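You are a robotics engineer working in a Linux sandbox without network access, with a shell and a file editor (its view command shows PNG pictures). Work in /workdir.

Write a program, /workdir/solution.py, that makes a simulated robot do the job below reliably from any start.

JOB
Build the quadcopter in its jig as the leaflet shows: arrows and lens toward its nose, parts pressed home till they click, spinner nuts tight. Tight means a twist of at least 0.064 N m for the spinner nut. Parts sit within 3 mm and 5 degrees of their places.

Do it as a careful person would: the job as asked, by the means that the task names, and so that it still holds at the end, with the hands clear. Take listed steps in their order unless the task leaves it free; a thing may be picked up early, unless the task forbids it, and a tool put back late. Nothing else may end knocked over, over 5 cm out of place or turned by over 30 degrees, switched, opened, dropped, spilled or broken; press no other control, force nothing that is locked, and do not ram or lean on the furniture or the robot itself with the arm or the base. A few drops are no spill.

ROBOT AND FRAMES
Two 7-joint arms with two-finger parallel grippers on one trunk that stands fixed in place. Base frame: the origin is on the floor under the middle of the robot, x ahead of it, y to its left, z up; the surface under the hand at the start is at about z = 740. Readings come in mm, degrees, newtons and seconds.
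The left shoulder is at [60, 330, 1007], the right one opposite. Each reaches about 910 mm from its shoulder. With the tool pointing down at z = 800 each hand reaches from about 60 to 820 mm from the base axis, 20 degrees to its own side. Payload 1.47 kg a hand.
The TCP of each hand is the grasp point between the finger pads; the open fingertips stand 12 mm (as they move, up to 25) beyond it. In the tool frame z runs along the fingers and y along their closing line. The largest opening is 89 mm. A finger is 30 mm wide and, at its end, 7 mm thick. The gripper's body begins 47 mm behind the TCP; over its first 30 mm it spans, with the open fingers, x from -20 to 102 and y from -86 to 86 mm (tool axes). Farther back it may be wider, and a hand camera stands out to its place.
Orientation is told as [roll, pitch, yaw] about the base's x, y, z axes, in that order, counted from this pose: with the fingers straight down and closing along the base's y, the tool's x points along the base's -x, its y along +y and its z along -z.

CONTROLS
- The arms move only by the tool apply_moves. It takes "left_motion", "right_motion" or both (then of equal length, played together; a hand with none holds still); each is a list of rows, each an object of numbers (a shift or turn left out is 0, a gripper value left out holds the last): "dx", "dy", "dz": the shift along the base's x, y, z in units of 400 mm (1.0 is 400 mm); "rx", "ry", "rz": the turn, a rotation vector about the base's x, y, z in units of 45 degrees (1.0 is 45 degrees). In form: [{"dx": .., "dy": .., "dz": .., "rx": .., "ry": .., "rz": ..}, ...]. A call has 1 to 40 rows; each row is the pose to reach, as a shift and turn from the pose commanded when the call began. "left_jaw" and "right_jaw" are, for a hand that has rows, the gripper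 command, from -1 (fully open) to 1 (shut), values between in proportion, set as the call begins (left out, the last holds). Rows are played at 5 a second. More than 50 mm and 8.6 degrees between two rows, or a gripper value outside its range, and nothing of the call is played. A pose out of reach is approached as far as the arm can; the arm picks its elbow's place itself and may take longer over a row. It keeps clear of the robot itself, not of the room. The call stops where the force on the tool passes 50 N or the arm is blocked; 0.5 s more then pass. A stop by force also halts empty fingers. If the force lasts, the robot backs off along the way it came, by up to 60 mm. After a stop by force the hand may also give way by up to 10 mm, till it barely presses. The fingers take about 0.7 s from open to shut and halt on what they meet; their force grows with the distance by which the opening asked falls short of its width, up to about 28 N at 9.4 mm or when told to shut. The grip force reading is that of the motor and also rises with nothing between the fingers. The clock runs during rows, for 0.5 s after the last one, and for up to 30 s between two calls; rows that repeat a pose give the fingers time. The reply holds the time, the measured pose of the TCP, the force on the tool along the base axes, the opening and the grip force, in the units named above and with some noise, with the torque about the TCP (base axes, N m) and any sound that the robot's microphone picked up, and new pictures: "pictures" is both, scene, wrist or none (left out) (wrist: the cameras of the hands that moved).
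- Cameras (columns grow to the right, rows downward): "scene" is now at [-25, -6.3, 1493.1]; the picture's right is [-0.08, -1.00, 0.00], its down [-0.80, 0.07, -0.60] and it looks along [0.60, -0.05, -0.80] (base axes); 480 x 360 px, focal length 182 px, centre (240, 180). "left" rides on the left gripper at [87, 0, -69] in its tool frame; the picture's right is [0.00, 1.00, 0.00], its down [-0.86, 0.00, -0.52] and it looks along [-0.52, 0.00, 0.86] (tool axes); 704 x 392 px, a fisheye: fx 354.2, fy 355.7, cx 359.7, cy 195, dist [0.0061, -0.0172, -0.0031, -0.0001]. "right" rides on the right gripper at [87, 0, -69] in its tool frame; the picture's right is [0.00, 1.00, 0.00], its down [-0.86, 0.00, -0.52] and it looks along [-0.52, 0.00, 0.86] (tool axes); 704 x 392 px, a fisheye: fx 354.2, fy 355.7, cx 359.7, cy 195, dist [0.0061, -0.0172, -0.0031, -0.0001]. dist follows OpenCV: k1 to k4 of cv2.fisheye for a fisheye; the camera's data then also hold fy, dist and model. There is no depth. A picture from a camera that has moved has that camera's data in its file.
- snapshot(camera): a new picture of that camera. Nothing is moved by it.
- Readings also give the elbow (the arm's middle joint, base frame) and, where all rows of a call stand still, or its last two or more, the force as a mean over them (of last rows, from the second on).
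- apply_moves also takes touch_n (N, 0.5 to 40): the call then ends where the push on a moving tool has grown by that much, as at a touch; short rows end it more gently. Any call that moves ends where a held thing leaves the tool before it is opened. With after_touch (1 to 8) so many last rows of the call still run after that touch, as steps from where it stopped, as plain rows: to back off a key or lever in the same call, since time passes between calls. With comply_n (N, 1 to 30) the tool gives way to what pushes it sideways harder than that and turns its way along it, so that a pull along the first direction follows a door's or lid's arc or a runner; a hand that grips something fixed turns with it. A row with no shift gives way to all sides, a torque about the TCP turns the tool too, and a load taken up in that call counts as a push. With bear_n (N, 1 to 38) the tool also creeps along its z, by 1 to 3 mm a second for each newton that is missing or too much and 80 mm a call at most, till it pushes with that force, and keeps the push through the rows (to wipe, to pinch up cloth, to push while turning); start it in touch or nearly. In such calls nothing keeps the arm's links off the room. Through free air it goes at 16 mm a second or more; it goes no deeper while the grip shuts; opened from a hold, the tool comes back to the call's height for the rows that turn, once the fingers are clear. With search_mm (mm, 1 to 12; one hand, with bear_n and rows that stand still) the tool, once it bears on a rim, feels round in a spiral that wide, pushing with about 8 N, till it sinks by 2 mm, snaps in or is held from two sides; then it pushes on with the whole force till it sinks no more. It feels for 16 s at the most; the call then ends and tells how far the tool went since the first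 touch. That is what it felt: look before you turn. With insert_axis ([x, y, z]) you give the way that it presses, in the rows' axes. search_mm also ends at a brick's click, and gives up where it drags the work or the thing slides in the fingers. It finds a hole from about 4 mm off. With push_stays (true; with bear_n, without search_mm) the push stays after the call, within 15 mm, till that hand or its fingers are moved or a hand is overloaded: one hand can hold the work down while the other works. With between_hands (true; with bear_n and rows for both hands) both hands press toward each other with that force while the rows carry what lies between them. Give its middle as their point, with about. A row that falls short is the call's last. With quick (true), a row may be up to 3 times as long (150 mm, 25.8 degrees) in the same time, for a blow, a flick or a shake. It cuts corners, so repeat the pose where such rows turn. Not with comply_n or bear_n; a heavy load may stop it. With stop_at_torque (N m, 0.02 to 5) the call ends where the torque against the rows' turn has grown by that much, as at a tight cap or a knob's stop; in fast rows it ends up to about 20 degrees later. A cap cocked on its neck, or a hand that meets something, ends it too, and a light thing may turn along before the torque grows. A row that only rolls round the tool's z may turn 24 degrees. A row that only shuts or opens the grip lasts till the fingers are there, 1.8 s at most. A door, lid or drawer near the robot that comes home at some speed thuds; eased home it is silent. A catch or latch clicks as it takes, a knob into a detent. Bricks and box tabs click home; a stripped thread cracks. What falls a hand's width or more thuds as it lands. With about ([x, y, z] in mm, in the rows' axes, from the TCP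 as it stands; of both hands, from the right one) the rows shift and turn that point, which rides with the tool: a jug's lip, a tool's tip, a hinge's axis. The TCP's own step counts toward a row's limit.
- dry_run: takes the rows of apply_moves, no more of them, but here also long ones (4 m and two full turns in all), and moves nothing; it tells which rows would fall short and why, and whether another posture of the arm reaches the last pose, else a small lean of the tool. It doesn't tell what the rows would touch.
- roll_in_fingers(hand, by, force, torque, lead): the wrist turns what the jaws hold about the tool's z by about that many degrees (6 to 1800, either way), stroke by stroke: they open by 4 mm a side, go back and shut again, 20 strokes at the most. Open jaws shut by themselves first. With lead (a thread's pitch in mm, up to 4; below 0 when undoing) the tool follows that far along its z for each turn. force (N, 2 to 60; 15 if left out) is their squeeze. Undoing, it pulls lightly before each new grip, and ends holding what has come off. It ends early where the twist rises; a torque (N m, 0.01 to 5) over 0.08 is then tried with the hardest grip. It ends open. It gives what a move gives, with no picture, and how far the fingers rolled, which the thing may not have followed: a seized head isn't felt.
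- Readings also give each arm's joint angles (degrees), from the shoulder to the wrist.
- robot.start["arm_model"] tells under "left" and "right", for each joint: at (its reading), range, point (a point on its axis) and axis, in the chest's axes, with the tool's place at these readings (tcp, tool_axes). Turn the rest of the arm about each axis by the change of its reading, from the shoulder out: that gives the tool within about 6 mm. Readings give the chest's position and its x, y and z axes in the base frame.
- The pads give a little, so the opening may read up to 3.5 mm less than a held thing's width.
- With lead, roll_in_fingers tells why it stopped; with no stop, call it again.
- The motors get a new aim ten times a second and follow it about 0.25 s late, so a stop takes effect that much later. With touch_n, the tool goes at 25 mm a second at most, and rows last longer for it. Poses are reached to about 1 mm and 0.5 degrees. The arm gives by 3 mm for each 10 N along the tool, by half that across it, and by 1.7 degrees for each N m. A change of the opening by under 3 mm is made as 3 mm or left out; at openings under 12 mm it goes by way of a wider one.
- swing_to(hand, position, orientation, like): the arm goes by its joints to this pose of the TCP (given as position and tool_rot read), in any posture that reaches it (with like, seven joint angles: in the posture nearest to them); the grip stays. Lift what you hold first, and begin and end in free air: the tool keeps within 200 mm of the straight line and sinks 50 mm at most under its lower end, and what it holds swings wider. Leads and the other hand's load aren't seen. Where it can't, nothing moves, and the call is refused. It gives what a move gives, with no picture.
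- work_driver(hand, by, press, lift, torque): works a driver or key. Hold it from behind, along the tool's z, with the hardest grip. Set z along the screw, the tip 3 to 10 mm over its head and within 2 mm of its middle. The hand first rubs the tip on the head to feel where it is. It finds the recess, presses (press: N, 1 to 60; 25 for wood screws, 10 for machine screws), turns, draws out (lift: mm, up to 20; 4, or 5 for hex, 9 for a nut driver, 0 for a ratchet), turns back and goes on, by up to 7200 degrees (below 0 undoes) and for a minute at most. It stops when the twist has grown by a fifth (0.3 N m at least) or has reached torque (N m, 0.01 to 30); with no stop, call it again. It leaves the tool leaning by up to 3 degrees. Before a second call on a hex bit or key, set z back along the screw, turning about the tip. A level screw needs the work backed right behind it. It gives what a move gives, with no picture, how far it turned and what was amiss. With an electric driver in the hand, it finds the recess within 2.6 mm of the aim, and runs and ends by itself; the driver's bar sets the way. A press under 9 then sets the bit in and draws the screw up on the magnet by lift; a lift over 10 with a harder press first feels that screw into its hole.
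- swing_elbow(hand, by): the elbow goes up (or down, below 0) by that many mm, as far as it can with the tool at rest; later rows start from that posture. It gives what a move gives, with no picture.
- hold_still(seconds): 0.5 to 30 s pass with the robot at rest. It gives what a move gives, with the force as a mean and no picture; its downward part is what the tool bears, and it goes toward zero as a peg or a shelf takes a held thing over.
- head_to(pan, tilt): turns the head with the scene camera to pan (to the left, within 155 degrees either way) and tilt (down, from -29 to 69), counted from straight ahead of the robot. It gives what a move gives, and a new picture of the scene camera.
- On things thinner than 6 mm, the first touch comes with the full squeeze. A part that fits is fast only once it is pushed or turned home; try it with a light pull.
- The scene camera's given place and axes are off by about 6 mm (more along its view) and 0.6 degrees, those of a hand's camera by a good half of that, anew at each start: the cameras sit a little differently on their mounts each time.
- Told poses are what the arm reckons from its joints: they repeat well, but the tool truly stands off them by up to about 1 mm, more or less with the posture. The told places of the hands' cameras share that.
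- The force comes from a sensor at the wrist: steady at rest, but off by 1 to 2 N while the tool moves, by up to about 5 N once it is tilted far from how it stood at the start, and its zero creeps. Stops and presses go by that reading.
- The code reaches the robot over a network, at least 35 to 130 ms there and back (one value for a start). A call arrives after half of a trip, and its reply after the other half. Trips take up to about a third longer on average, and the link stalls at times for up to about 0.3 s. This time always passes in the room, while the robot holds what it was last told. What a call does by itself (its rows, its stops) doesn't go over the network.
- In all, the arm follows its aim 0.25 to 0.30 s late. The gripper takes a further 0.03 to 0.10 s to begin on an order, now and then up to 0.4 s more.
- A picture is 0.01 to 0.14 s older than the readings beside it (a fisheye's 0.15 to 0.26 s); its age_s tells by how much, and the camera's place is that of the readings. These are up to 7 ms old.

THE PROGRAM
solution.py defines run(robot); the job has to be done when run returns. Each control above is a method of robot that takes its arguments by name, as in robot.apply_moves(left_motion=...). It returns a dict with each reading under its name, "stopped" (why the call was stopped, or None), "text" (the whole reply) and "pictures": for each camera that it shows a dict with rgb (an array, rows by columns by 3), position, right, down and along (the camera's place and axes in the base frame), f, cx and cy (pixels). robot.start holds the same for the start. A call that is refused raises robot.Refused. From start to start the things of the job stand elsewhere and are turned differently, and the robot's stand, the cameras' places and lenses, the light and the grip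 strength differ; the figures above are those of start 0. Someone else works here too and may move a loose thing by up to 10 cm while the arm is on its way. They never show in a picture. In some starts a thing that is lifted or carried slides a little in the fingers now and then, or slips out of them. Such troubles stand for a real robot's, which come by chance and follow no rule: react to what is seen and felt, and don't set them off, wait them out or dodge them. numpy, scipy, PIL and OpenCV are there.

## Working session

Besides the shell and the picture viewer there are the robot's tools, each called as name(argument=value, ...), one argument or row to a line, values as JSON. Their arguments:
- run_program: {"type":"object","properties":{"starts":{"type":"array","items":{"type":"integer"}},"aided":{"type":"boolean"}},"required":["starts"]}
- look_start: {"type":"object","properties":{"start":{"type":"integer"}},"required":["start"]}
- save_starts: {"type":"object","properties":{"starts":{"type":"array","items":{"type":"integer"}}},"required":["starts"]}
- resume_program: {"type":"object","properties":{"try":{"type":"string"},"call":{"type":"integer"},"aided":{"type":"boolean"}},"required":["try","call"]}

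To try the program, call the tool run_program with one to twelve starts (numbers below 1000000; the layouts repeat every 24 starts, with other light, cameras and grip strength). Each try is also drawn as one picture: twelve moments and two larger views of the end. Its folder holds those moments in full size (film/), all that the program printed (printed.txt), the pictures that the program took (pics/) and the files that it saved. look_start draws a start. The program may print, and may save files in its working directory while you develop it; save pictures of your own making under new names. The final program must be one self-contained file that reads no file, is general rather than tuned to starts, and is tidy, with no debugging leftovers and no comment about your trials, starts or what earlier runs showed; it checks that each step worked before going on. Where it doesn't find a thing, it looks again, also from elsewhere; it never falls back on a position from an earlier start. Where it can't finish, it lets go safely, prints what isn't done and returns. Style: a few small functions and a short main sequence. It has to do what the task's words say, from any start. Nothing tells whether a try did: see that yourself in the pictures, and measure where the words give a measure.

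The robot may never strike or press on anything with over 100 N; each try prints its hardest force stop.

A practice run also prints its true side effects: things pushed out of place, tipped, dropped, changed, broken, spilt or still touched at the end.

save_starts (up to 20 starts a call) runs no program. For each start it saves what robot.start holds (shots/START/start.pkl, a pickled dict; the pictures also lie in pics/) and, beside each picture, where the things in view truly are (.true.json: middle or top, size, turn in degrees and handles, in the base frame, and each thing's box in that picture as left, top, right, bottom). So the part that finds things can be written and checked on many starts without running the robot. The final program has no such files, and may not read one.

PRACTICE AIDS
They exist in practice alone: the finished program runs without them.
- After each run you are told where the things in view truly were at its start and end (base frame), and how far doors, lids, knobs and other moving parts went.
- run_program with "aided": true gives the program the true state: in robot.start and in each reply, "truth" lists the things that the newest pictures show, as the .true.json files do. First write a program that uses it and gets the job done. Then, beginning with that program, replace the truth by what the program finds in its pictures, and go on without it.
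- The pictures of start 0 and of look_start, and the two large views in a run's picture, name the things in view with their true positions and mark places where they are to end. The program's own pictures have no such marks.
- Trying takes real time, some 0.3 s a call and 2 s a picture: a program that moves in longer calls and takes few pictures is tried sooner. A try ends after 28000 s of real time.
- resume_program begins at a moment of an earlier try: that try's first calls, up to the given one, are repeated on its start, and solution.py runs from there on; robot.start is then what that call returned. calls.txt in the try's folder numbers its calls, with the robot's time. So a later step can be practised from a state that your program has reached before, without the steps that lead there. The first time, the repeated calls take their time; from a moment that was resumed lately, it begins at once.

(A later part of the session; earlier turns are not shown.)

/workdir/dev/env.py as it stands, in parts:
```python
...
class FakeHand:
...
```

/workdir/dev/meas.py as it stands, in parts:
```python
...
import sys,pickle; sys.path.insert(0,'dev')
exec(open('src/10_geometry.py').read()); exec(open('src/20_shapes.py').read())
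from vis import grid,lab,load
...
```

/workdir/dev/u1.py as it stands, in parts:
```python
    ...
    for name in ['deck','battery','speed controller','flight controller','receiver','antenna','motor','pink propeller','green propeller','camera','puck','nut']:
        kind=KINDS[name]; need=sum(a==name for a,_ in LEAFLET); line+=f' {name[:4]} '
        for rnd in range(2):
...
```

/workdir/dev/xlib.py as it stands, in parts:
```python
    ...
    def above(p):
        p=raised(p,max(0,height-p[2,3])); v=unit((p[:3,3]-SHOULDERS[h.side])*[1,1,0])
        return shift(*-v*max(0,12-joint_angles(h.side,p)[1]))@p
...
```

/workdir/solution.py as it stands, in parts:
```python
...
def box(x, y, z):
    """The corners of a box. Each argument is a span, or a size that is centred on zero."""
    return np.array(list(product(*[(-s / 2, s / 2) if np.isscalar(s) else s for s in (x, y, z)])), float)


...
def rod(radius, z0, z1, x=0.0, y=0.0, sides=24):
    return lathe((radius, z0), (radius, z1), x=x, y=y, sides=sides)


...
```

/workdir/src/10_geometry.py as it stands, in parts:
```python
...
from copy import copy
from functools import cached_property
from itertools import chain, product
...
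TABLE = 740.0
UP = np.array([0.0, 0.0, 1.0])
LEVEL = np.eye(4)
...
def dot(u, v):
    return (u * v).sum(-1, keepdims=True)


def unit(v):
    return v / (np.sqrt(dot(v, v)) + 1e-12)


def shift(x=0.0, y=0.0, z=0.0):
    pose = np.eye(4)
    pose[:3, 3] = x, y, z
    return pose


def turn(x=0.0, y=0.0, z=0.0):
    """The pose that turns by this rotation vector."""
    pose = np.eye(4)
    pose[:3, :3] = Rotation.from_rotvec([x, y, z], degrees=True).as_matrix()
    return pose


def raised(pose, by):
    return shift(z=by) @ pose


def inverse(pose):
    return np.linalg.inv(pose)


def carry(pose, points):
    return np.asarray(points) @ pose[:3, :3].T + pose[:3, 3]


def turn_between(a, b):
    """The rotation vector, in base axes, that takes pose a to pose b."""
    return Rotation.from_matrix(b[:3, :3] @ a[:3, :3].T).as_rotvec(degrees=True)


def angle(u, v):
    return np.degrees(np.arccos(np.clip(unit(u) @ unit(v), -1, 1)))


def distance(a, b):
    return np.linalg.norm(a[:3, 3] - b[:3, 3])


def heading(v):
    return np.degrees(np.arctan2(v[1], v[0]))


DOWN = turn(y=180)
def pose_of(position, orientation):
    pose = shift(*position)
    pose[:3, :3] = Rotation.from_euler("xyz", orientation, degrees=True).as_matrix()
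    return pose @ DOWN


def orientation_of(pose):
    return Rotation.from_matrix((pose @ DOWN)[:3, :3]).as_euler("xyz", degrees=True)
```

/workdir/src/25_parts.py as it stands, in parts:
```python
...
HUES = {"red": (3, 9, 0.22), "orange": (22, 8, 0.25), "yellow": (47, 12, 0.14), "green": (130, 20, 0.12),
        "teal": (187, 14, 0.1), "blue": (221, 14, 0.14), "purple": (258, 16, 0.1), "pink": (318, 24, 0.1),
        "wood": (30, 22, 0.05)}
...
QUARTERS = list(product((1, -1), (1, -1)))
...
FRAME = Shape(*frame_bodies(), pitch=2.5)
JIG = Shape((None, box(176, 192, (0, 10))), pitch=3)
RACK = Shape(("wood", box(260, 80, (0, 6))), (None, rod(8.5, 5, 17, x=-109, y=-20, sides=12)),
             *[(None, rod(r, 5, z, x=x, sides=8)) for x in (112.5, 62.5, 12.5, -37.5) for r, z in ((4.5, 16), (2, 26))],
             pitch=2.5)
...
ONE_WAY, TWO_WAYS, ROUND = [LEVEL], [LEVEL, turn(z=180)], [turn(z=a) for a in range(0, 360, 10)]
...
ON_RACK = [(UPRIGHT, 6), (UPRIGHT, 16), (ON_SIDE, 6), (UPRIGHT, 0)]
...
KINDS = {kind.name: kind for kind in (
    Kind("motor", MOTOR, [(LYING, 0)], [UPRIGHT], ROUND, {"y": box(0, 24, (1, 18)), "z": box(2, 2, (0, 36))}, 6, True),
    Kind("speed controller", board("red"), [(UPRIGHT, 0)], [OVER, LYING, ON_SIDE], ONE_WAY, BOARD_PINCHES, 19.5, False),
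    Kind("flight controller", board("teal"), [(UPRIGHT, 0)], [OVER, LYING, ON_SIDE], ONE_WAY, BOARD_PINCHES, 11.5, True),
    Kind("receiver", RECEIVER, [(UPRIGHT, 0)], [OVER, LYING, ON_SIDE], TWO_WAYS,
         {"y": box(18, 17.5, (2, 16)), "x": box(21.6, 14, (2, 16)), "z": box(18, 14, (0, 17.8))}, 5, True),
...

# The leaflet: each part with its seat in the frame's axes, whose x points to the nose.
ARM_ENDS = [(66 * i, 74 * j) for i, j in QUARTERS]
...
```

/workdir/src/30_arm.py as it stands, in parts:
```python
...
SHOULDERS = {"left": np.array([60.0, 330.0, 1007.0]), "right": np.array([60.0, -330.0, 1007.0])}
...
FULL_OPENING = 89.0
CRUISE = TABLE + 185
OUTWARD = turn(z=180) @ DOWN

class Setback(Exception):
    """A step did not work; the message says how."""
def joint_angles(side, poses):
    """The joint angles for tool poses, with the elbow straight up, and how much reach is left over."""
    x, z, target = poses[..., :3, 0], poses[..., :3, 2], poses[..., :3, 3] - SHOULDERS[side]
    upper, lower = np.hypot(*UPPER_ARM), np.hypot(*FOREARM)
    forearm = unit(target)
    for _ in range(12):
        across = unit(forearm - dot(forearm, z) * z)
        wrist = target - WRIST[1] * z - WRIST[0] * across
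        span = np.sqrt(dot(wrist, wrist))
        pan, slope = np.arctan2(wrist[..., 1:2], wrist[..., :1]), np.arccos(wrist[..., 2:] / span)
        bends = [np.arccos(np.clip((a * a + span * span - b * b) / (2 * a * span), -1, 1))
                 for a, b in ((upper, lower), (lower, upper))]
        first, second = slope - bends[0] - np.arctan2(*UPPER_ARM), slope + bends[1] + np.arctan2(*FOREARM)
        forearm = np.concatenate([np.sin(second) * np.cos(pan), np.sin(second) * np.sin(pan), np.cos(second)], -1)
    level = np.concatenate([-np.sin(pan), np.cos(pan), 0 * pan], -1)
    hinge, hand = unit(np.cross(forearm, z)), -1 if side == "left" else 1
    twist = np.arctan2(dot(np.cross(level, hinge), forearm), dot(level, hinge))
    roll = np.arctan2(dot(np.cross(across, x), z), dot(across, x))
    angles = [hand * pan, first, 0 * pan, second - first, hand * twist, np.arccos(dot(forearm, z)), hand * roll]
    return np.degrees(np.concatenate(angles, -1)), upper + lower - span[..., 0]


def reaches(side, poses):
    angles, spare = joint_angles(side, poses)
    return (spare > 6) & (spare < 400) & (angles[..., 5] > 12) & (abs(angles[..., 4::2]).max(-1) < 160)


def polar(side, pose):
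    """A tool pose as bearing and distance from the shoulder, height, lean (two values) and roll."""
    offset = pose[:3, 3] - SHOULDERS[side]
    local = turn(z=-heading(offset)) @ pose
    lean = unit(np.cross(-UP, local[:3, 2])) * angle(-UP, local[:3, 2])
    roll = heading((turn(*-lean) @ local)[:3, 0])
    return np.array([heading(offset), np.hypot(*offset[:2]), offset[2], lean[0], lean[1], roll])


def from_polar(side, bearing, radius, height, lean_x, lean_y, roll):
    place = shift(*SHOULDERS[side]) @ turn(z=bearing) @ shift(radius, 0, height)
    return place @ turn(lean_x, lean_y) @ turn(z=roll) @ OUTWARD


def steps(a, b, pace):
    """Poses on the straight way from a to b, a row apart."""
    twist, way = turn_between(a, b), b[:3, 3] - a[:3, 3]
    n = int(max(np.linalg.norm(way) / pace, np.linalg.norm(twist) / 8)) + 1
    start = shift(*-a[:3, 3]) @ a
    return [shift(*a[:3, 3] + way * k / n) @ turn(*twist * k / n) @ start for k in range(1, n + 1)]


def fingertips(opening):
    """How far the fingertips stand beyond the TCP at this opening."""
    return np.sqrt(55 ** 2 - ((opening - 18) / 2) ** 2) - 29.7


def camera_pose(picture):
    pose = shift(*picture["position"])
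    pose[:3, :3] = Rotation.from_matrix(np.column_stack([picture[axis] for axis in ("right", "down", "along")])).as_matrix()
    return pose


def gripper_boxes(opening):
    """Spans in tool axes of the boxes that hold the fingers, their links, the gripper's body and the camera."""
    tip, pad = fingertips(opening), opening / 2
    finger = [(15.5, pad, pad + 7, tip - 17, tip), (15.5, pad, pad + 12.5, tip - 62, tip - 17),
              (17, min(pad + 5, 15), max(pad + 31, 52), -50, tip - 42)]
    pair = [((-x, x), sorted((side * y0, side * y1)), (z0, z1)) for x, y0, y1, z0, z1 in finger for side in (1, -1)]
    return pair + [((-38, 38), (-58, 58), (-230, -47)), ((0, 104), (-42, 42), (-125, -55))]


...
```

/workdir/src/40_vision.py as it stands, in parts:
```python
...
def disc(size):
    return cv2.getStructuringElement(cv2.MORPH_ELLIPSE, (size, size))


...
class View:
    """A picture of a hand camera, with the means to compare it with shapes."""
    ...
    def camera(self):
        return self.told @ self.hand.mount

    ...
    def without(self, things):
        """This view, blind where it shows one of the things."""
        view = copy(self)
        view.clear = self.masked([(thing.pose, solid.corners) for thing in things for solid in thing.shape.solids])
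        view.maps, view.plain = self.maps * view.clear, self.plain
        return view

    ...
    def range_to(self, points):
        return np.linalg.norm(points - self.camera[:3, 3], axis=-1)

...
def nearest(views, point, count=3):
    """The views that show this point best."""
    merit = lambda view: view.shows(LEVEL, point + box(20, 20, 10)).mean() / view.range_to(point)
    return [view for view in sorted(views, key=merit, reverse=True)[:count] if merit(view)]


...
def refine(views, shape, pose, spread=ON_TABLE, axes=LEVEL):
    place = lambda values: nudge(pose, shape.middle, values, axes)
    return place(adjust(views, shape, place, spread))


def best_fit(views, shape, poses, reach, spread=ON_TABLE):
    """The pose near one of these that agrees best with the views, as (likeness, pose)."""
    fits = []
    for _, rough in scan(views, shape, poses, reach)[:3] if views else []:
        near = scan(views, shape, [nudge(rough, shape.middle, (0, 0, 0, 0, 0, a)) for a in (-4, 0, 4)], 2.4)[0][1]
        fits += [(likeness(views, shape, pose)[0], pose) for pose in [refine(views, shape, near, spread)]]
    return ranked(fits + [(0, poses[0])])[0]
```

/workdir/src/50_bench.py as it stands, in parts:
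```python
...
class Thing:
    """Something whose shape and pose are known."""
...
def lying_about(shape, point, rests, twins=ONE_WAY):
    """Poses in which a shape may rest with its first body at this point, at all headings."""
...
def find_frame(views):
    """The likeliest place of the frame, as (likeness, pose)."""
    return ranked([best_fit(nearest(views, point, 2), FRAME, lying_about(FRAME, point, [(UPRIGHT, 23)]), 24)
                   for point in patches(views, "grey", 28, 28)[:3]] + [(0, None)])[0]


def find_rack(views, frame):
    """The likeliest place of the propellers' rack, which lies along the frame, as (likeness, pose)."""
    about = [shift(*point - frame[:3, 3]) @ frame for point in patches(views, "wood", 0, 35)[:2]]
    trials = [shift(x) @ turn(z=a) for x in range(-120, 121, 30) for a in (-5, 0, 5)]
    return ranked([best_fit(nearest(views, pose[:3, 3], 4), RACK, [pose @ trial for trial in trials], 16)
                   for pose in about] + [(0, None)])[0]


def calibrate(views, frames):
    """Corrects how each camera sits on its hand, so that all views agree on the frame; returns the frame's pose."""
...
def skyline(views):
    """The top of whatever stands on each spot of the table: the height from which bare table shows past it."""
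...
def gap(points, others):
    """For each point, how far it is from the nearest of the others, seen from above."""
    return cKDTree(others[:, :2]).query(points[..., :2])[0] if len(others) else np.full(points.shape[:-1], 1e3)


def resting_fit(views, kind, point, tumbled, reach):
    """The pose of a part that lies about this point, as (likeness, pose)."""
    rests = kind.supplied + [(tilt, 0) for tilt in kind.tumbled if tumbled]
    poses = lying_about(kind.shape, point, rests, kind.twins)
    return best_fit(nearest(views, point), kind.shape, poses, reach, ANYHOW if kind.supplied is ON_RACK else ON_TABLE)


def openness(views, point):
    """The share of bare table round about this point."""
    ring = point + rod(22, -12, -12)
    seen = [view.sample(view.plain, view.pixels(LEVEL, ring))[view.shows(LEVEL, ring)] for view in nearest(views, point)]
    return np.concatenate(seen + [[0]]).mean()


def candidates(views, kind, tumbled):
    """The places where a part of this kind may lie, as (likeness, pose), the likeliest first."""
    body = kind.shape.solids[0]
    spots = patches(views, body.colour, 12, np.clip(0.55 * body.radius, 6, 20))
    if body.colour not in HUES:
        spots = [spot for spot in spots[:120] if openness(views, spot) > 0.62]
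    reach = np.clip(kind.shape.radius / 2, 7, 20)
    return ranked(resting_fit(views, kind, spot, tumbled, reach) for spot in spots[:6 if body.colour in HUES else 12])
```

View /workdir/v/a.png

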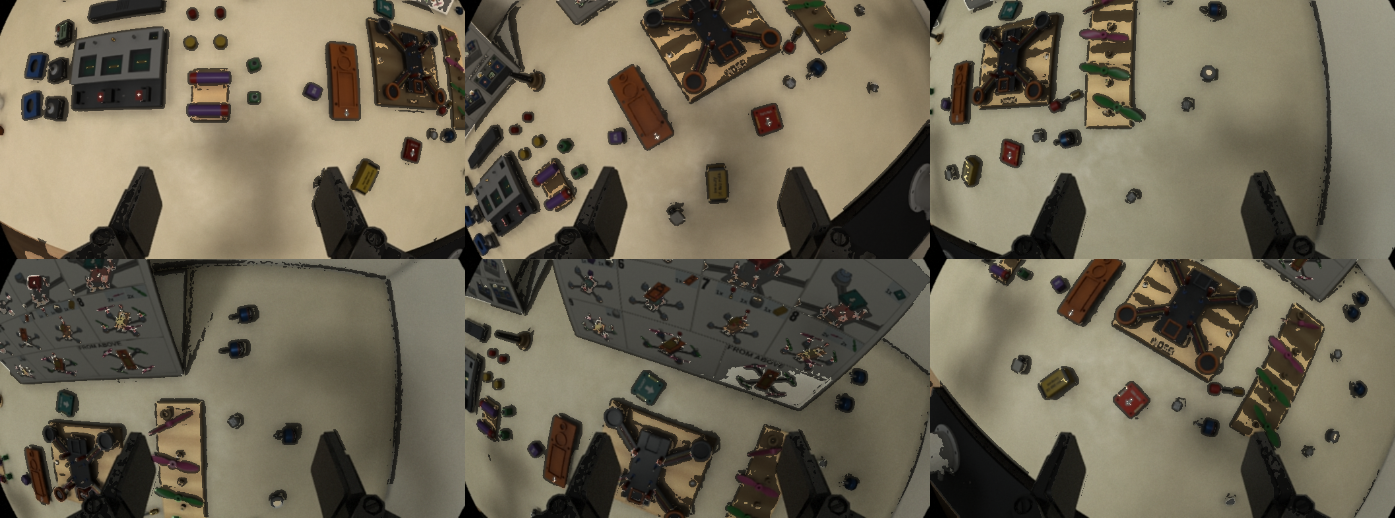

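```bash
cd /workdir; python - <<'E'
s=open('src/10_geometry.py').read()
s=s.replace("pose[:3, :3] = Rotation.from_rotvec([x, y, z], degrees=True).as_matrix()","pose[:3, :3] = cv2.Rodrigues(np.radians([x, y, z]))[0]")
s=s.replace("from functools import cached_property","from functools import cache, cached_property")
s=s.replace('''def heading(v):''','''def twist(a, b):
    return np.linalg.norm(turn_between(a, b))


def lean(poses):
    """How far tools lean from pointing straight down."""
    return np.degrees(np.arccos(np.clip(-poses[..., 2, 2], -1, 1)))


def heading(v):''')
open('src/10_geometry.py','w').write(s)

s=open('src/50_bench.py').read()
s=s.replace('''def openness(views, point):''','''def openness(views, point, radius):''').replace("rod(22, -12, -12)","rod(radius, -12, -12)").replace("openness(views, spot) > 0.62","openness(views, spot, kind.shape.radius + 14) > 0.62")
open('src/50_bench.py','w').write(s)

s=open('src/25_parts.py').read()
a=s.index('# The leaflet: each part')
s=s[:a]+'''# The steps of the leaflet: for each, its parts with their seats in the frame's axes, whose x points to the nose.
ARM_ENDS = [(66 * i, 74 * j) for i, j in QUARTERS]
LEAFLET = [
    [("motor", shift(x, y, 28)) for x, y in ARM_ENDS],
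    [("speed controller", shift(0, 0, 31))],
    [("flight controller", shift(0, 0, 39))],
    [("receiver", shift(-50, 0, 28))],
    [("camera", shift(50, 0, 28))],
    [("deck", shift(-12, 0, 53.5))],
    [("antenna", shift(-67.5, 0, 58.5))],
    [("puck", shift(-42, 0, 58.5))],
    [("battery", shift(6, 0, 58.5))],
    [("pink propeller" if x * y > 0 else "green propeller", shift(x, y, 48) @ turn(z=heading((x, y)) + 90))
     for x, y in ARM_ENDS],
    [("nut", shift(x, y, 56)) for x, y in ARM_ENDS],
]
SEATS = list(chain(*LEAFLET))
'''
open('src/25_parts.py','w').write(s)

s=open('src/30_arm.py').read()
s=s.replace("CRUISE = TABLE + 185\n","")
a=s.index('def gripper_boxes')
s=s[:a]+'''def gripper_boxes(opening, shut=None):
    """Spans in tool axes of the boxes that hold the fingers, as they shut to a width, their links, body and camera."""
    shut = opening if shut is None else shut
    tip, inner, pad = max(fingertips(opening), fingertips(shut)), shut / 2, opening / 2
    finger = [(15.3, inner, pad + 7, tip - 17, tip), (15.3, inner, pad + 12.5, tip - 62, tip - 17),
              (17, min(inner + 5, 15), max(pad + 31, 52), -50, tip - 42)]
    pair = [((-x, x), sorted((side * y0, side * y1)), (z0, z1)) for x, y0, y1, z0, z1 in finger for side in (1, -1)]
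    return pair + [((-38, 38), (-58, 58), (-260, -47)), ((0, 104), (-42, 42), (-125, -55))]


class Hand:
    """One arm with its gripper and camera."""

    def __init__(self, robot, side):
        self.robot, self.side = robot, side
        self.aim, self.mount, self.cast = LEVEL, LEVEL, None
        self.note(robot.start)
        self.lens = inverse(self.pose) @ camera_pose(robot.start["pictures"][side])
        self.home = from_polar(side, 0, 290, 0, 0, 0, 0)

    def note(self, reply):
        read = lambda name: np.array(reply[f"{self.side}_{name}"])
        self.pose = pose_of(read("position"), read("tool_rot"))
        self.opening, self.force, self.moment = float(read("grip_width")), read("ft_force"), read("moment")
        self.reply, self.stopped, self.text = reply, reply["stopped"], reply["text"]
        if self.stopped or distance(self.pose, self.aim) > 3 or twist(self.pose, self.aim) > 2:
            self.aim = self.pose

    def insist(self):
        if self.stopped:
            raise Setback(f"the {self.side} arm was stopped: {self.stopped}")

    def play(self, poses, opening=None, **options):
        """One call of apply_moves through these poses."""
        rows = [np.r_[(pose[:3, 3] - self.aim[:3, 3]) / 400, turn_between(self.aim, pose) / 45] for pose in poses]
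        options[self.side + "_motion"] = [dict(zip(("dx", "dy", "dz", "rx", "ry", "rz"), row.tolist())) for row in rows]
        if opening is not None:
            options[self.side + "_jaw"] = float(np.clip(1 - 2 * opening / FULL_OPENING, -1, 1))
        reply = self.robot.apply_moves(**options)
        self.aim = poses[-1]
        self.note(reply)

    def move(self, *goals, pace=40, rest=0, **options):
        """Moves through free air, by straight ways between the goals."""
        poses = [pose for a, b in zip((self.aim, *goals), goals) for pose in steps(a, b, pace)] + [goals[-1]] * rest
        for first in range(0, len(poses), 40):
            self.play(poses[first:first + 40], **options)
            self.insist()

    def swing(self, goal):
        """Goes to the goal by the joints, into the posture with the elbow straight up."""
        try:
            reply = self.robot.swing_to(hand=self.side, position=goal[:3, 3].tolist(), orientation=orientation_of(goal).tolist(),
                                        like=joint_angles(self.side, goal)[0].tolist())
        except self.robot.Refused:
            return self.move(goal)
        self.aim = goal
        self.note(reply)
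        self.insist()

    def settle(self, goal):
        """Comes to rest at the goal, as exactly as the readings allow."""
        self.move(goal, pace=15, rest=2)
        for _ in range(3):
            miss = goal[:3, 3] - self.pose[:3, 3]
            if np.linalg.norm(miss) < 0.3:
                return
            self.move(shift(*miss) @ self.aim, rest=1)
        if distance(goal, self.pose) > 1.5:
            raise Setback(f"the {self.side} arm falls short of its aim")

    def grip(self, opening):
        self.play([self.aim] * 3, opening=opening)

    def feel(self, way, force=4):
        """Moves this way until the tool touches something, and tells whether it did."""
        self.play(steps(self.aim, shift(*way) @ self.aim, 2), touch_n=force)
        return bool(self.stopped)

    def press(self, force, **options):
        """Bears straight down, giving way sideways, then eases off; tells whether something clicked."""
        heard = ""
        for push in (dict(bear_n=force, **options or dict(comply_n=2)), dict(bear_n=1, comply_n=1)):
            self.play([self.aim] * 8, insert_axis=[0, 0, -1], **push)
            heard += self.text.partition("heard")[2]
        self.aim = self.pose
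        return "snap" in heard or "click" in heard

    def picture(self):
        self.play([self.aim] * 2, pictures="wrist")
        return self.reply["pictures"][self.side]

    def look(self):
        return View(self, self.picture(), self.opening)
'''
s=s.replace('''    twist, way = turn_between(a, b), b[:3, 3] - a[:3, 3]
    n = int(max(np.linalg.norm(way) / pace, np.linalg.norm(twist) / 8)) + 1
    start = shift(*-a[:3, 3]) @ a
    return [shift(*a[:3, 3] + way * k / n) @ turn(*twist * k / n) @ start for k in range(1, n + 1)]''','''    way, spin = b[:3, 3] - a[:3, 3], turn_between(a, b)
    n = int(max(distance(a, b) / pace, twist(a, b) / 8)) + 1
    return [shift(*a[:3, 3] + way * k / n) @ turn(*spin * k / n) @ shift(*-a[:3, 3]) @ a for k in range(1, n + 1)]''')
s=s.replace("    twist = np.arctan2(dot(np.cross(level, hinge), forearm), dot(level, hinge))","    swivel = np.arctan2(dot(np.cross(level, hinge), forearm), dot(level, hinge))").replace("hand * twist,","hand * swivel,")
s=s.replace('''    lean = unit(np.cross(-UP, local[:3, 2])) * angle(-UP, local[:3, 2])
    roll = heading((turn(*-lean) @ local)[:3, 0])
    return np.array([heading(offset), np.hypot(*offset[:2]), offset[2], lean[0], lean[1], roll])''','''    tilt = unit(np.cross(-UP, local[:3, 2])) * lean(local)
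    roll = heading((turn(*-tilt) @ local)[:3, 0])
    return np.array([heading(offset), np.hypot(*offset[:2]), offset[2], tilt[0], tilt[1], roll])''')
s=s.replace('''def reaches(side, poses):
    angles, spare = joint_angles(side, poses)
    return (spare > 6) & (spare < 400) & (angles[..., 5] > 12) & (abs(angles[..., 4::2]).max(-1) < 160)''','''def strain(side, poses):
    """How near tool poses take the arm to its limits: 0 at ease, and infinite where they are out of reach."""
    angles, spare = joint_angles(side, poses)
    wrist = abs(angles[..., 4::2]).max(-1)
    nearness = np.clip([(30 - spare) / 24, (spare - 340) / 60, (40 - angles[..., 5]) / 28, (wrist - 90) / 72], 0, None)
    return np.where(nearness.max(0) < 1, (nearness ** 2).sum(0), np.inf)''')
open('src/30_arm.py','w').write(s)
E
cat > src/60_plan.py <<'E'


# ---------------------------------------------------------------- planning

CORNER = np.array([-100, -800])
SPARE_OPENING = 9


def lattice(spans, pitch):
    """Points all over the surface of a box."""
    points = np.array(list(product(*[np.linspace(a, b, int((b - a) / pitch) + 2) for a, b in spans])))
    return points[(np.isclose(points, points.min(0)) | np.isclose(points, points.max(0))).any(1)]


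@cache
def gripper_points(opening, shut):
    """Points on the fingers, and points on the rest of the gripper."""
    boxes = gripper_boxes(opening, shut)
    return np.vstack([lattice(spans, 6.5) for spans in boxes[:4]]), np.vstack([lattice(spans, 18) for spans in boxes[4:]])


class Terrain:
    """How high things stand over each spot of the table, taken with a narrow and with a wide margin round them."""

    def __init__(self, bodies, tops):
        heights = np.full((1300, 1600), TABLE, np.float32)
        heights[self.cells(tops)] = tops[:, 2]
        heights = cv2.dilate(heights, np.ones((7, 7), np.uint8))
        drawn = np.zeros_like(heights)
        for corners in sorted(bodies, key=lambda corners: corners[:, 2].max()):
            cv2.fillConvexPoly(drawn, cv2.convexHull(np.column_stack(self.cells(corners)[::-1])), corners[:, 2].max())
        heights = np.maximum(heights, drawn)
        self.narrow, self.wide = cv2.dilate(heights, disc(5)), cv2.dilate(heights, np.ones((19, 19), np.uint8))

    @staticmethod
    def cells(points):
        return tuple(np.clip(points[..., k] - CORNER[k] + 0.5, 0, end).astype(np.int32) for k, end in enumerate((1299, 1599)))

    def headroom(self, heights, poses, points):
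        """For each pose, how far the points that ride with it stay above everything."""
        placed = points @ poses[:, :3, :3].transpose(0, 2, 1) + poses[:, None, :3, 3]
        return (placed[..., 2] - heights[self.cells(placed)]).min(1, initial=np.inf)

    def cost(self, side, poses, width):
        """How awkward it is to grip or let go something this wide at each tool pose; infinite where it can't be done."""
        costs = strain(side, poses)
        fingers, body = gripper_points(width + SPARE_OPENING, width)
        for heights, points, least, price in ((self.wide, body, 6, np.inf), (self.narrow, fingers, 0.45, np.inf),
                                              (self.wide, fingers, 0.45, 0.5)):
            open_still = np.flatnonzero(np.isfinite(costs))
            costs[open_still[self.headroom(heights, poses[open_still], points) < least]] += price
        return costs


@cache
def grips(name):
    """The ways to hold a kind of part: tool poses in its axes, widths, the corners of the fingertips, and costs."""
    kind, rows = KINDS[name], []
    tilts = sorted({*range(-180, 180, 10), *range(-25, 26, 10)})
    for rank, (axis, corners) in enumerate(kind.pinches.items()):
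        width, middle = np.ptp(corners[:, "xyz".index(axis)]), corners.mean(0)
        face = lattice(zip(corners.min(0), corners.max(0)), 4)
        closing = {"y": LEVEL, "x": turn(z=90), "z": turn(x=90)}[axis]
        for tilt, side in product(tilts, TWO_WAYS if len(kind.twins) == 1 else ONE_WAY):
            toward = shift(*middle) @ closing @ side @ turn(y=tilt) @ DOWN
            x, _, z = carry(inverse(toward), face).T
            for across, depth in product((0, -5, 5, -10, 10), (-4, -2, 0, 1, 2, 3, 4, 5, 7, 9)):
                within = np.clip(np.minimum(15 - abs(x - across), depth - z), 0, 4) / 4
                if within.max() > 0.7 and within.mean() > 0.15:
                    tips = toward @ shift(across, 0, depth)
                    rows.append((tips @ shift(z=-fingertips(width)), width, carry(tips, box(30.6, width + SPARE_OPENING + 14, 0)),
                                 0.3 * rank + 2 * (1 - within.mean()) ** 2 + (across / 14) ** 2))
    return [np.array(column) for column in zip(*rows)]


def leaning_costs(pose, kind, most):
    """For each grip on a part at this pose, the cost of its lean; infinite if too steep or lower than the part."""
    tools, _, tips, _ = grips(kind.name)
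    leans = lean(pose @ tools)
    free = carry(pose, tips)[..., 2].min(1) > carry(pose, kind.shape.corners)[:, 2].min() + 0.45
    return np.where(free & (leans < most + 1), (leans / most) ** 2, np.inf)


Move = namedtuple("Move", "cost hand start grip width end")


def plan_move(hand, terrain, part, ends, most_lean, extra=0.0):
    """The best way for a hand to take a part to one of these poses, which all have the same tilt; or None."""
    tools, widths, _, costs = grips(part.kind.name)
    starts = np.array([part.pose @ twin for twin in part.kind.twins])
    costs = costs + leaning_costs(ends[0], part.kind, most_lean) + [leaning_costs(start, part.kind, 65) for start in starts]
    which, grip = np.nonzero(np.isfinite(costs))
    costs = costs[which, grip] + strain(hand.side, starts[which] @ tools[grip])
    order = np.argsort(costs)[:np.isfinite(costs).sum()]
    tried, moves = set(), []
    for batch in np.array_split(order, len(order) // 250 + 1):
        for width in set(widths[grip[batch]]):
            some = batch[widths[grip[batch]] == width]
            costs[some] += terrain.cost(hand.side, starts[which[some]] @ tools[grip[some]], width)
        for k in batch[np.argsort(costs[batch])]:
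            if np.isfinite(costs[k]) and grip[k] not in tried and len(moves) < 12:
                tried.add(grip[k])
                there = terrain.cost(hand.side, ends @ tools[grip[k]], widths[grip[k]]) + extra
                if np.isfinite(there.min()):
                    moves.append(Move(costs[k] + there.min(), hand, starts[which[k]], tools[grip[k]], widths[grip[k]],
                                      ends[there.argmin()]))
        if moves or len(tried) > 400:
            break
    return cheapest(moves)


def cheapest(moves):
    return min(filter(None, moves), key=lambda move: move.cost, default=None)


def plan_route(hand, terrain, goal, load):
    """Three runs of tool poses that lead up, across and down to the goal, clear of everything."""
    side, ends = hand.side, np.array([polar(hand.side, pose) for pose in (hand.aim, goal)])
    points = np.vstack([*gripper_points(10 * np.ceil(hand.opening / 10), 0), load])
    least = min(2, *terrain.headroom(terrain.narrow, np.array([hand.aim, goal]), points)) - 1
    for height, radius in sorted(product(range(-190, 90, 25), range(880, 380, -50)), key=lambda way: way[0] - way[1] / 2):
        high = np.clip(ends, [-360, 0, height, -360, -360, -360], [360, radius, 360, 360, 360, 360])
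        up, across, down = [np.array([from_polar(side, *values) for values in np.linspace(a, b, count)])
                            for a, b, count in ((ends[0], high[0], 8), (*high, 30), (high[1], ends[1], 8))]
        if (np.isfinite(strain(side, across)).all() and terrain.headroom(terrain.wide, across, points).min() > 25
                and terrain.headroom(terrain.narrow, np.vstack([up, down]), points).min() > least):
            return up, across, down
    raise Setback(f"no clear way was found for the {side} hand")


def follow(hand, up, across, down):
    """Takes a route. Its long run goes by the joints, in short swings, which keeps the elbow up."""
    if distance(up[0], up[-1]) > 3:
        hand.move(up[-1])
    angles, last = joint_angles(hand.side, across)[0] / [45, 25, 25, 25, 30, 30, 100], 0
    for k in range(1, len(across)):
        if k == len(across) - 1 or abs(angles[k + 1] - angles[last]).max() > 1:
            hand.swing(across[k])
            last = k
    if distance(down[0], down[-1]) > 0.1:
        hand.move(down[-1])


def viewpoints(hand, point, ranges=(215, 270), rolls=(0, 35, -35, 70, -70, 110, -110)):
    """Tool poses from which the hand's camera looks straight at a point, the better ones first."""
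    poses = []
    for span, roll, tilt in product(ranges, rolls, (20, 31, 10, 42, 55)):
        pose = from_polar(hand.side, heading(point - SHOULDERS[hand.side]), 0, 0, 0, -tilt, roll)
        poses.append(shift(*point - carry(pose @ hand.lens, span * UP)) @ pose)
    return np.array(poses)


def stances(hand, point, depth, leans):
    """Tool poses whose axis runs through a point this far beyond the TCP, leaning away from the shoulder."""
    bearing = heading(point - SHOULDERS[hand.side])
    return np.array([shift(*point) @ turn(z=bearing) @ turn(y=-tilt) @ turn(z=roll) @ OUTWARD @ shift(z=-depth)
                     for tilt, roll in product(leans, range(-150, 151, 15))])
E
cat > src/70_work.py <<'E'


# ---------------------------------------------------------------- the bench

SURE = 0.4
SURVEYS = [((480, 330), (770, 330), (770, 70), (480, 70)), ((400, 200), (620, 300), (700, 180), (620, 20))]


class Bench:
    """The two hands, and what is known of the table."""

    def __init__(self, robot):
        self.hands = [Hand(robot, side) for side in SHOULDERS]
        self.frame = self.rack = None
        self.parts, self.views, self.clutter = [], [], np.zeros((0, 3))
        self.bounds = box((0, 1000), 900, 0)

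    @property
    def fixtures(self):
        return [self.frame, Thing(JIG, self.frame.pose), self.rack]

    def others(self, part):
        return [other for other in self.parts if other is not part]

    def place_frame(self, pose):
        self.frame = Thing(FRAME, pose)
        for part in self.parts:
            if part.seat is not None:
                part.pose = pose @ part.seat

    def terrain(self, hand, but=None, more=()):
        """What is in a hand's way: the things on the table, the other hand at home, and all beyond the kit's area."""
        bodies = [carry(thing.pose, solid.corners) for thing in (*self.fixtures, *self.others(but), *more)
                  for solid in thing.shape.solids]
        (_, right, _), (back, left, _) = self.bounds.min(0), self.bounds.max(0)
        idle = next(other.home for other in self.hands if other is not hand)
        bodies += [box((back, 2000), 2000, 4000), box(4000, (left, 1000), 4000), box(4000, (-1000, right), 4000),
                   box((-400, 110), 190, 2000) + idle[:3, 3]]
        return Terrain(bodies, self.clutter)

    def travel(self, hand, goal, part=None, hold=None):
        """Takes a hand to the goal, with the part that it holds, once the other hand is out of the way."""
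        for other in self.hands:
            if other is not hand and distance(other.pose, other.home) > 30:
                follow(other, *plan_route(other, self.terrain(other), other.home, np.zeros((0, 3))))
        load = carry(hold, part.shape.surface[::4]) if part else np.zeros((0, 3))
        follow(hand, *plan_route(hand, self.terrain(hand, part), goal, load))

    def nearest_first(self, point):
        return sorted(self.hands, key=lambda hand: np.linalg.norm(point - SHOULDERS[hand.side]))

    def gaze(self, point, hands=None, **choices):
        """A close view of a point, as a list that is empty if no hand can get one."""
        for hand in hands or self.nearest_first(point):
            poses, terrain = viewpoints(hand, point, **choices), self.terrain(hand)
            room = terrain.headroom(terrain.wide, poses, np.vstack(gripper_points(FULL_OPENING, 0)))
            for pose in poses[(strain(hand.side, poses) < 0.7) & (room > 25)][:1]:
                self.travel(hand, pose)
                return [hand.look()]
        return []

    def survey(self, spots):
        """Views of the whole table from high above. Each hand starts and ends at home."""
        views = []
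        for hand in self.hands:
            hand.grip(FULL_OPENING)
            pictures = []
            for x, y in spots:
                hand.swing(viewpoints(hand, np.array([x, y * np.sign(hand.home[1, 3]), TABLE]), [380], [0])[1])
                pictures.append(hand.picture())
            hand.swing(hand.home)
            colours = np.vstack([picture["rgb"][20:240:4, 100:600:4] for picture in pictures]) + 1.0
            hand.cast = np.median(colours / colours.mean(2, keepdims=True), (0, 1)).astype(np.float32)
            views += [View(hand, picture, hand.opening) for picture in pictures]
        return views

    def go_home(self):
        for hand in self.hands:
            if distance(hand.pose, hand.home) > 30:
                self.travel(hand, hand.home)

    def map_table(self, frames):
        """Sets the cameras right on the frame, and maps the rack and whatever else stands about."""
        self.place_frame(calibrate(self.views, frames))
        self.views = [View(view.hand, view.picture, view.opening) for view in self.views]
        score, pose = find_rack([view.without(self.fixtures[:2]) for view in self.views], self.frame.pose)
        if score < SURE:
            raise Setback("the propellers' rack was not found")
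        self.rack, self.clutter = Thing(RACK, pose), skyline(self.views)
        self.claim(*self.fixtures)

    def claim(self, *things):
        """Takes known things off the map of unknown ones."""
        self.clutter = self.clutter[gap(self.clutter, np.vstack([thing.points for thing in things])) > 13]

    def get_bearings(self):
        for hand in self.hands:
            hand.swing(raised(hand.home, 50))
        for spots in SURVEYS:
            self.views += self.survey(spots)
            fits = {hand: find_frame([view for view in self.views if view.hand is hand]) for hand in self.hands}
            if all(score > 0.3 for score, _ in fits.values()):
                break
        else:
            raise Setback("the frame was not found")
        self.map_table({hand: pose for hand, (_, pose) in fits.items()})
        for hand, rolls in product(self.hands, ((-85, -60, -30), (85, 60, 30))):
            self.views += self.gaze(self.frame.middle, [hand], rolls=rolls)
        self.map_table(dict.fromkeys(self.hands, self.frame.pose))

    def seen_apart(self, views, part):
        """The views, blind to the other parts and to the fixtures that the part does not lie on."""
        fixtures = self.fixtures[:1 if part.tumbled else 2 if part.kind.supplied is ON_RACK else 3]
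        return [view.without(fixtures + self.others(part)) for view in views]

    def search(self, part):
        """Looks for a part in the views at hand and checks the likeliest places from close by; tells if it is found."""
        kind = part.kind
        for score, pose in candidates(self.seen_apart(self.views, part), kind, part.tumbled)[:3]:
            point = carry(pose, kind.shape.solids[0].middle)
            if score > 0.7 * SURE:
                if all(view.range_to(point) > 255 for view in nearest(self.views, point, 1)):
                    self.views += self.gaze(point)
                views = nearest(self.views, point)
                score, pose = resting_fit(self.seen_apart(views, part), kind, point, part.tumbled, 6)
                if score > SURE:
                    part.pose, part.views = pose, views[:2]
                    self.claim(part)
                    return True
        return False

    def find(self, part):
        """Finds a part, looking again and from elsewhere if need be."""
        for spots in (None, *SURVEYS):
            if spots:
                self.go_home()
                self.views = self.survey(spots)
            if self.search(part):
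                return
        raise Setback(f"the {part.kind.name} was not found")

    def take_stock(self):
        """Finds every part of the kit, those with a colour of their own first."""
        for name, _ in sorted(SEATS, key=lambda seat: KINDS[seat[0]].shape.solids[0].colour not in HUES):
            part = Thing(KINDS[name].shape, None, KINDS[name])
            self.find(part)
            self.parts.append(part)
        area = np.vstack([thing.middle + box(200, 200, 0) for thing in self.parts])
        self.bounds, self.views = np.vstack([area, box((0, 0), 900, 0), self.frame.middle + box(500, 0, 0)]), []

    def confirm(self, part, view):
        """Corrects the pose of a part by a new view of it, or finds it anew; tells whether it lay as expected."""
        views, shape, expected = self.seen_apart([view, *part.views], part), part.shape, part.pose
        spread = (3, 3, 1, 2, 2, 6) if part.kind.supplied is ON_RACK else ON_TABLE
        score, pose = best_fit(views[:1], shape, [expected], 4, spread)
        if score > SURE and score > resting_fit(views[:1], part.kind, carry(pose, shape.solids[0].middle), part.tumbled, 4)[0] - 0.07:
            part.pose, part.views = refine(views, shape, pose, spread), [view, *part.views[:1]]
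            return distance(part.pose, expected) < 3 and twist(part.pose, expected) < 8
        self.recover(part)
        return False

    def recover(self, part):
        """Finds a part that is not where it was."""
        self.views = self.gaze(part.middle * (1, 1, 0) + TABLE * UP, ranges=(300, 250))
        self.find(part)
        self.views = []

    def free_spots(self, part, hand, seat):
        """Bare spots of the table in front of the robot, handy for this hand and for the one nearest the seat."""
        spots = np.array(list(product(range(350, 560, 20), range(-340, 341, 20), [TABLE])))
        taken = np.vstack([self.clutter, *[thing.points for thing in self.fixtures + self.others(part)]])
        room = gap(spots, taken) - part.shape.radius
        reach = [np.linalg.norm(spots - SHOULDERS[one.side], axis=1) for one in (hand, self.nearest_first(seat[:3, 3])[0])]
        costs = sum(((span - 500) / 130) ** 2 for span in reach) + (np.clip(70 - room, 0, None) / 35) ** 2
        costs += np.linalg.norm(spots - part.middle, axis=1) / 500 + (np.clip(430 - spots[:, 0], 0, None) / 90) ** 2
        chosen = []
        for k in np.argsort(costs):
            if room[k] > 25 and len(chosen) < 5 and all(np.linalg.norm(spots[k] - spots[j]) > 70 for j in chosen):
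                chosen.append(k)
        return spots[chosen], costs[chosen]

    def plan_fitting(self, part, seat):
        """The best move that takes a part straight to its seat, or None."""
        ends = np.array([self.frame.pose @ seat @ twin for twin in part.kind.twins])
        most_lean = 65 if part.kind.name == "antenna" else 20
        return cheapest(plan_move(hand, self.terrain(hand, part), part, ends, most_lean) for hand in self.hands)

    def plan_staging(self, part, seat, more=()):
        """The best move that sets a part down at a free spot, as nearly upright as it can be got; or None."""
        kind, seat = part.kind, self.frame.pose @ seat
        rests = [tilt for tilt, _ in kind.supplied] + kind.tumbled
        for tilt in sorted({tilt.tobytes(): tilt for tilt in rests}.values(), key=lambda tilt: -tilt[2, 2]):
            moves = []
            for hand in self.nearest_first(part.middle):
                rest, (spots, costs) = lying_about(kind.shape, np.zeros(3), [(tilt, 0)])[0], self.free_spots(part, hand, seat)
                ends = np.array([shift(x, y) @ turn(z=a) @ rest for x, y, _ in spots for a in range(0, 360, 20)])
                askew = [min(twist(end @ twin, seat) for twin in kind.twins[::len(kind.twins) // 4 or 1]) for end in ends]
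                moves.append(plan_move(hand, self.terrain(hand, part, more), part, ends, 70,
                                       0.5 * costs.repeat(18) + np.array(askew) / 180))
            if any(moves):
                return cheapest(moves)
        return None
E
cat > dev/u4.py <<'E'
exec(open('/workdir/dev/env.py').read())
def world(n):
    b=Bench.__new__(Bench); b.hands=[FakeHand(s) for s in SHOULDERS]
    for h in b.hands: h.home=from_polar(h.side,0,290,0,0,0,0); h.aim=h.pose=h.home
    fr,rk,sky,parts=pickle.load(open(f'dev/world_{n}.pkl','rb'))
    b.parts=[Thing(KINDS[k].shape,p,KINDS[k]) for k,p in parts]; b.frame=Thing(FRAME,fr); b.rack=Thing(RACK,fr@shift(-4,205)); b.clutter=sky; b.claim(*b.fixtures,*b.parts)
    area = np.vstack([thing.middle + box(200, 200, 0) for thing in b.parts]); b.bounds=np.vstack([area, box((0, 0), 900, 0), b.frame.middle + box(500, 0, 0)])
    return b
def desc(m,p):
    return f"{m.hand.side[0]}{lean(m.start@m.grip):.0f}>{lean(m.end@m.grip):.0f}w{m.width:.0f}c{m.cost:.1f}"
for n in map(int,sys.argv[1:]):
    b=world(n); t0=time.time(); line=f'{n}:'
    for step in LEAFLET:
        free=list(step)
        for part in sorted([p for p in b.parts if p.kind.name in [a for a,_ in step]],key=lambda p:-round(p.middle[2])):
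            c=[k for k,(a,s) in enumerate(free) if a==part.kind.name]
            if not c: continue
            seat=free.pop(min(c,key=lambda k:distance(b.frame.pose@free[k][1],part.pose)))[1]; line+=f' {part.kind.name[:3]}:'
            for k in range(3):
                m=b.plan_fitting(part,seat); fit=m is not None
                m=m or b.plan_staging(part,seat)
                if m is None: line+=f'NONE{part.middle.round()}'; break
                line+=desc(m,part)+('' if fit else f'/{np.degrees(np.arccos(m.end[2,2])):.0f},')
                try:
                    h=m.hand; h.opening=m.width+9; h.aim=h.home; plan_route(h,b.terrain(h),m.start@m.grip@shift(z=-45),np.zeros((0,3)))
                    h.opening=m.width; h.aim=raised(m.start@m.grip,30); plan_route(h,b.terrain(h,part),raised(m.end@m.grip,part.kind.entry+10),carry(inverse(m.grip),part.shape.surface[::4]))
                except Setback: line+='NOROUTE'
                part.pose=m.end
                if fit: break
            part.seat=seat; part.pose=b.frame.pose@seat
    print(line,round(time.time()-t0),flush=True)
E
sed -i 's/for a,_ in LEAFLET/for a,_ in SEATS/' dev/u1.py; python dev/u1.py 0 > /tmp/a.txt 2>&1 & python dev/u4.py 1; wait; cat /tmp/a.txt
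```

```text
1: mot:r30>60w24c3.5/0,r5>5w24c1.3 mot:r30>60w24c3.9/0,l0>0w24c0.5 mot:r14>10w24c1.4/90,l10>10w24c0.8/90,l20>70w24c5.1/0, mot:r20>10w36c1.8/90,r30>60w24c3.5/0,l0>0w24c0.5 spe:l5>5w40c1.4 fli:l5>5w40c2.1 rec:l10>10w18c3.7 cam:l5>5w19c1.3 dec:l0>0w50c1.8 ant:r26>60w16c2.0 puc:r5>5w22c1.3 bat:r0>0w28c1.0 pin:NONE[ 711. -235.  759.] gre:r10>10w8c2.2/90,l0>0w8c1.2/90,l0>0w8c1.2/90, gre:r1>0w13c1.8 pin:NONE[ 686. -240.  748.] nut:r20>10w19c1.8/90,r10>10w19c0.9/90,r10>10w19c0.9/90, nut:r10>10w16c0.6/90,r10>10w16c0.6/90,r10>10w16c0.6/90, nut:r10>10w16c1.1/90,l10>10w16c0.7/90,l10>10w16c0.6/90, nut:r20>10w19c2.3/90,r10>10w19c1.1/90,r10>10w19c1.1/90, 11
0: rack 0.60 [ -3. 204.   0.]  deck 61?, batt 54?,/19?, spee 56,/15x, flig 55,/36x, rece 62,/47x, ante 64?,/23?, moto 62,61,58,50,/34x, pink 71,61,/28x, gree 73,72, came 51,/40x, puck 47?,/22?, nut 57,54,54,52,/47x, 41
```

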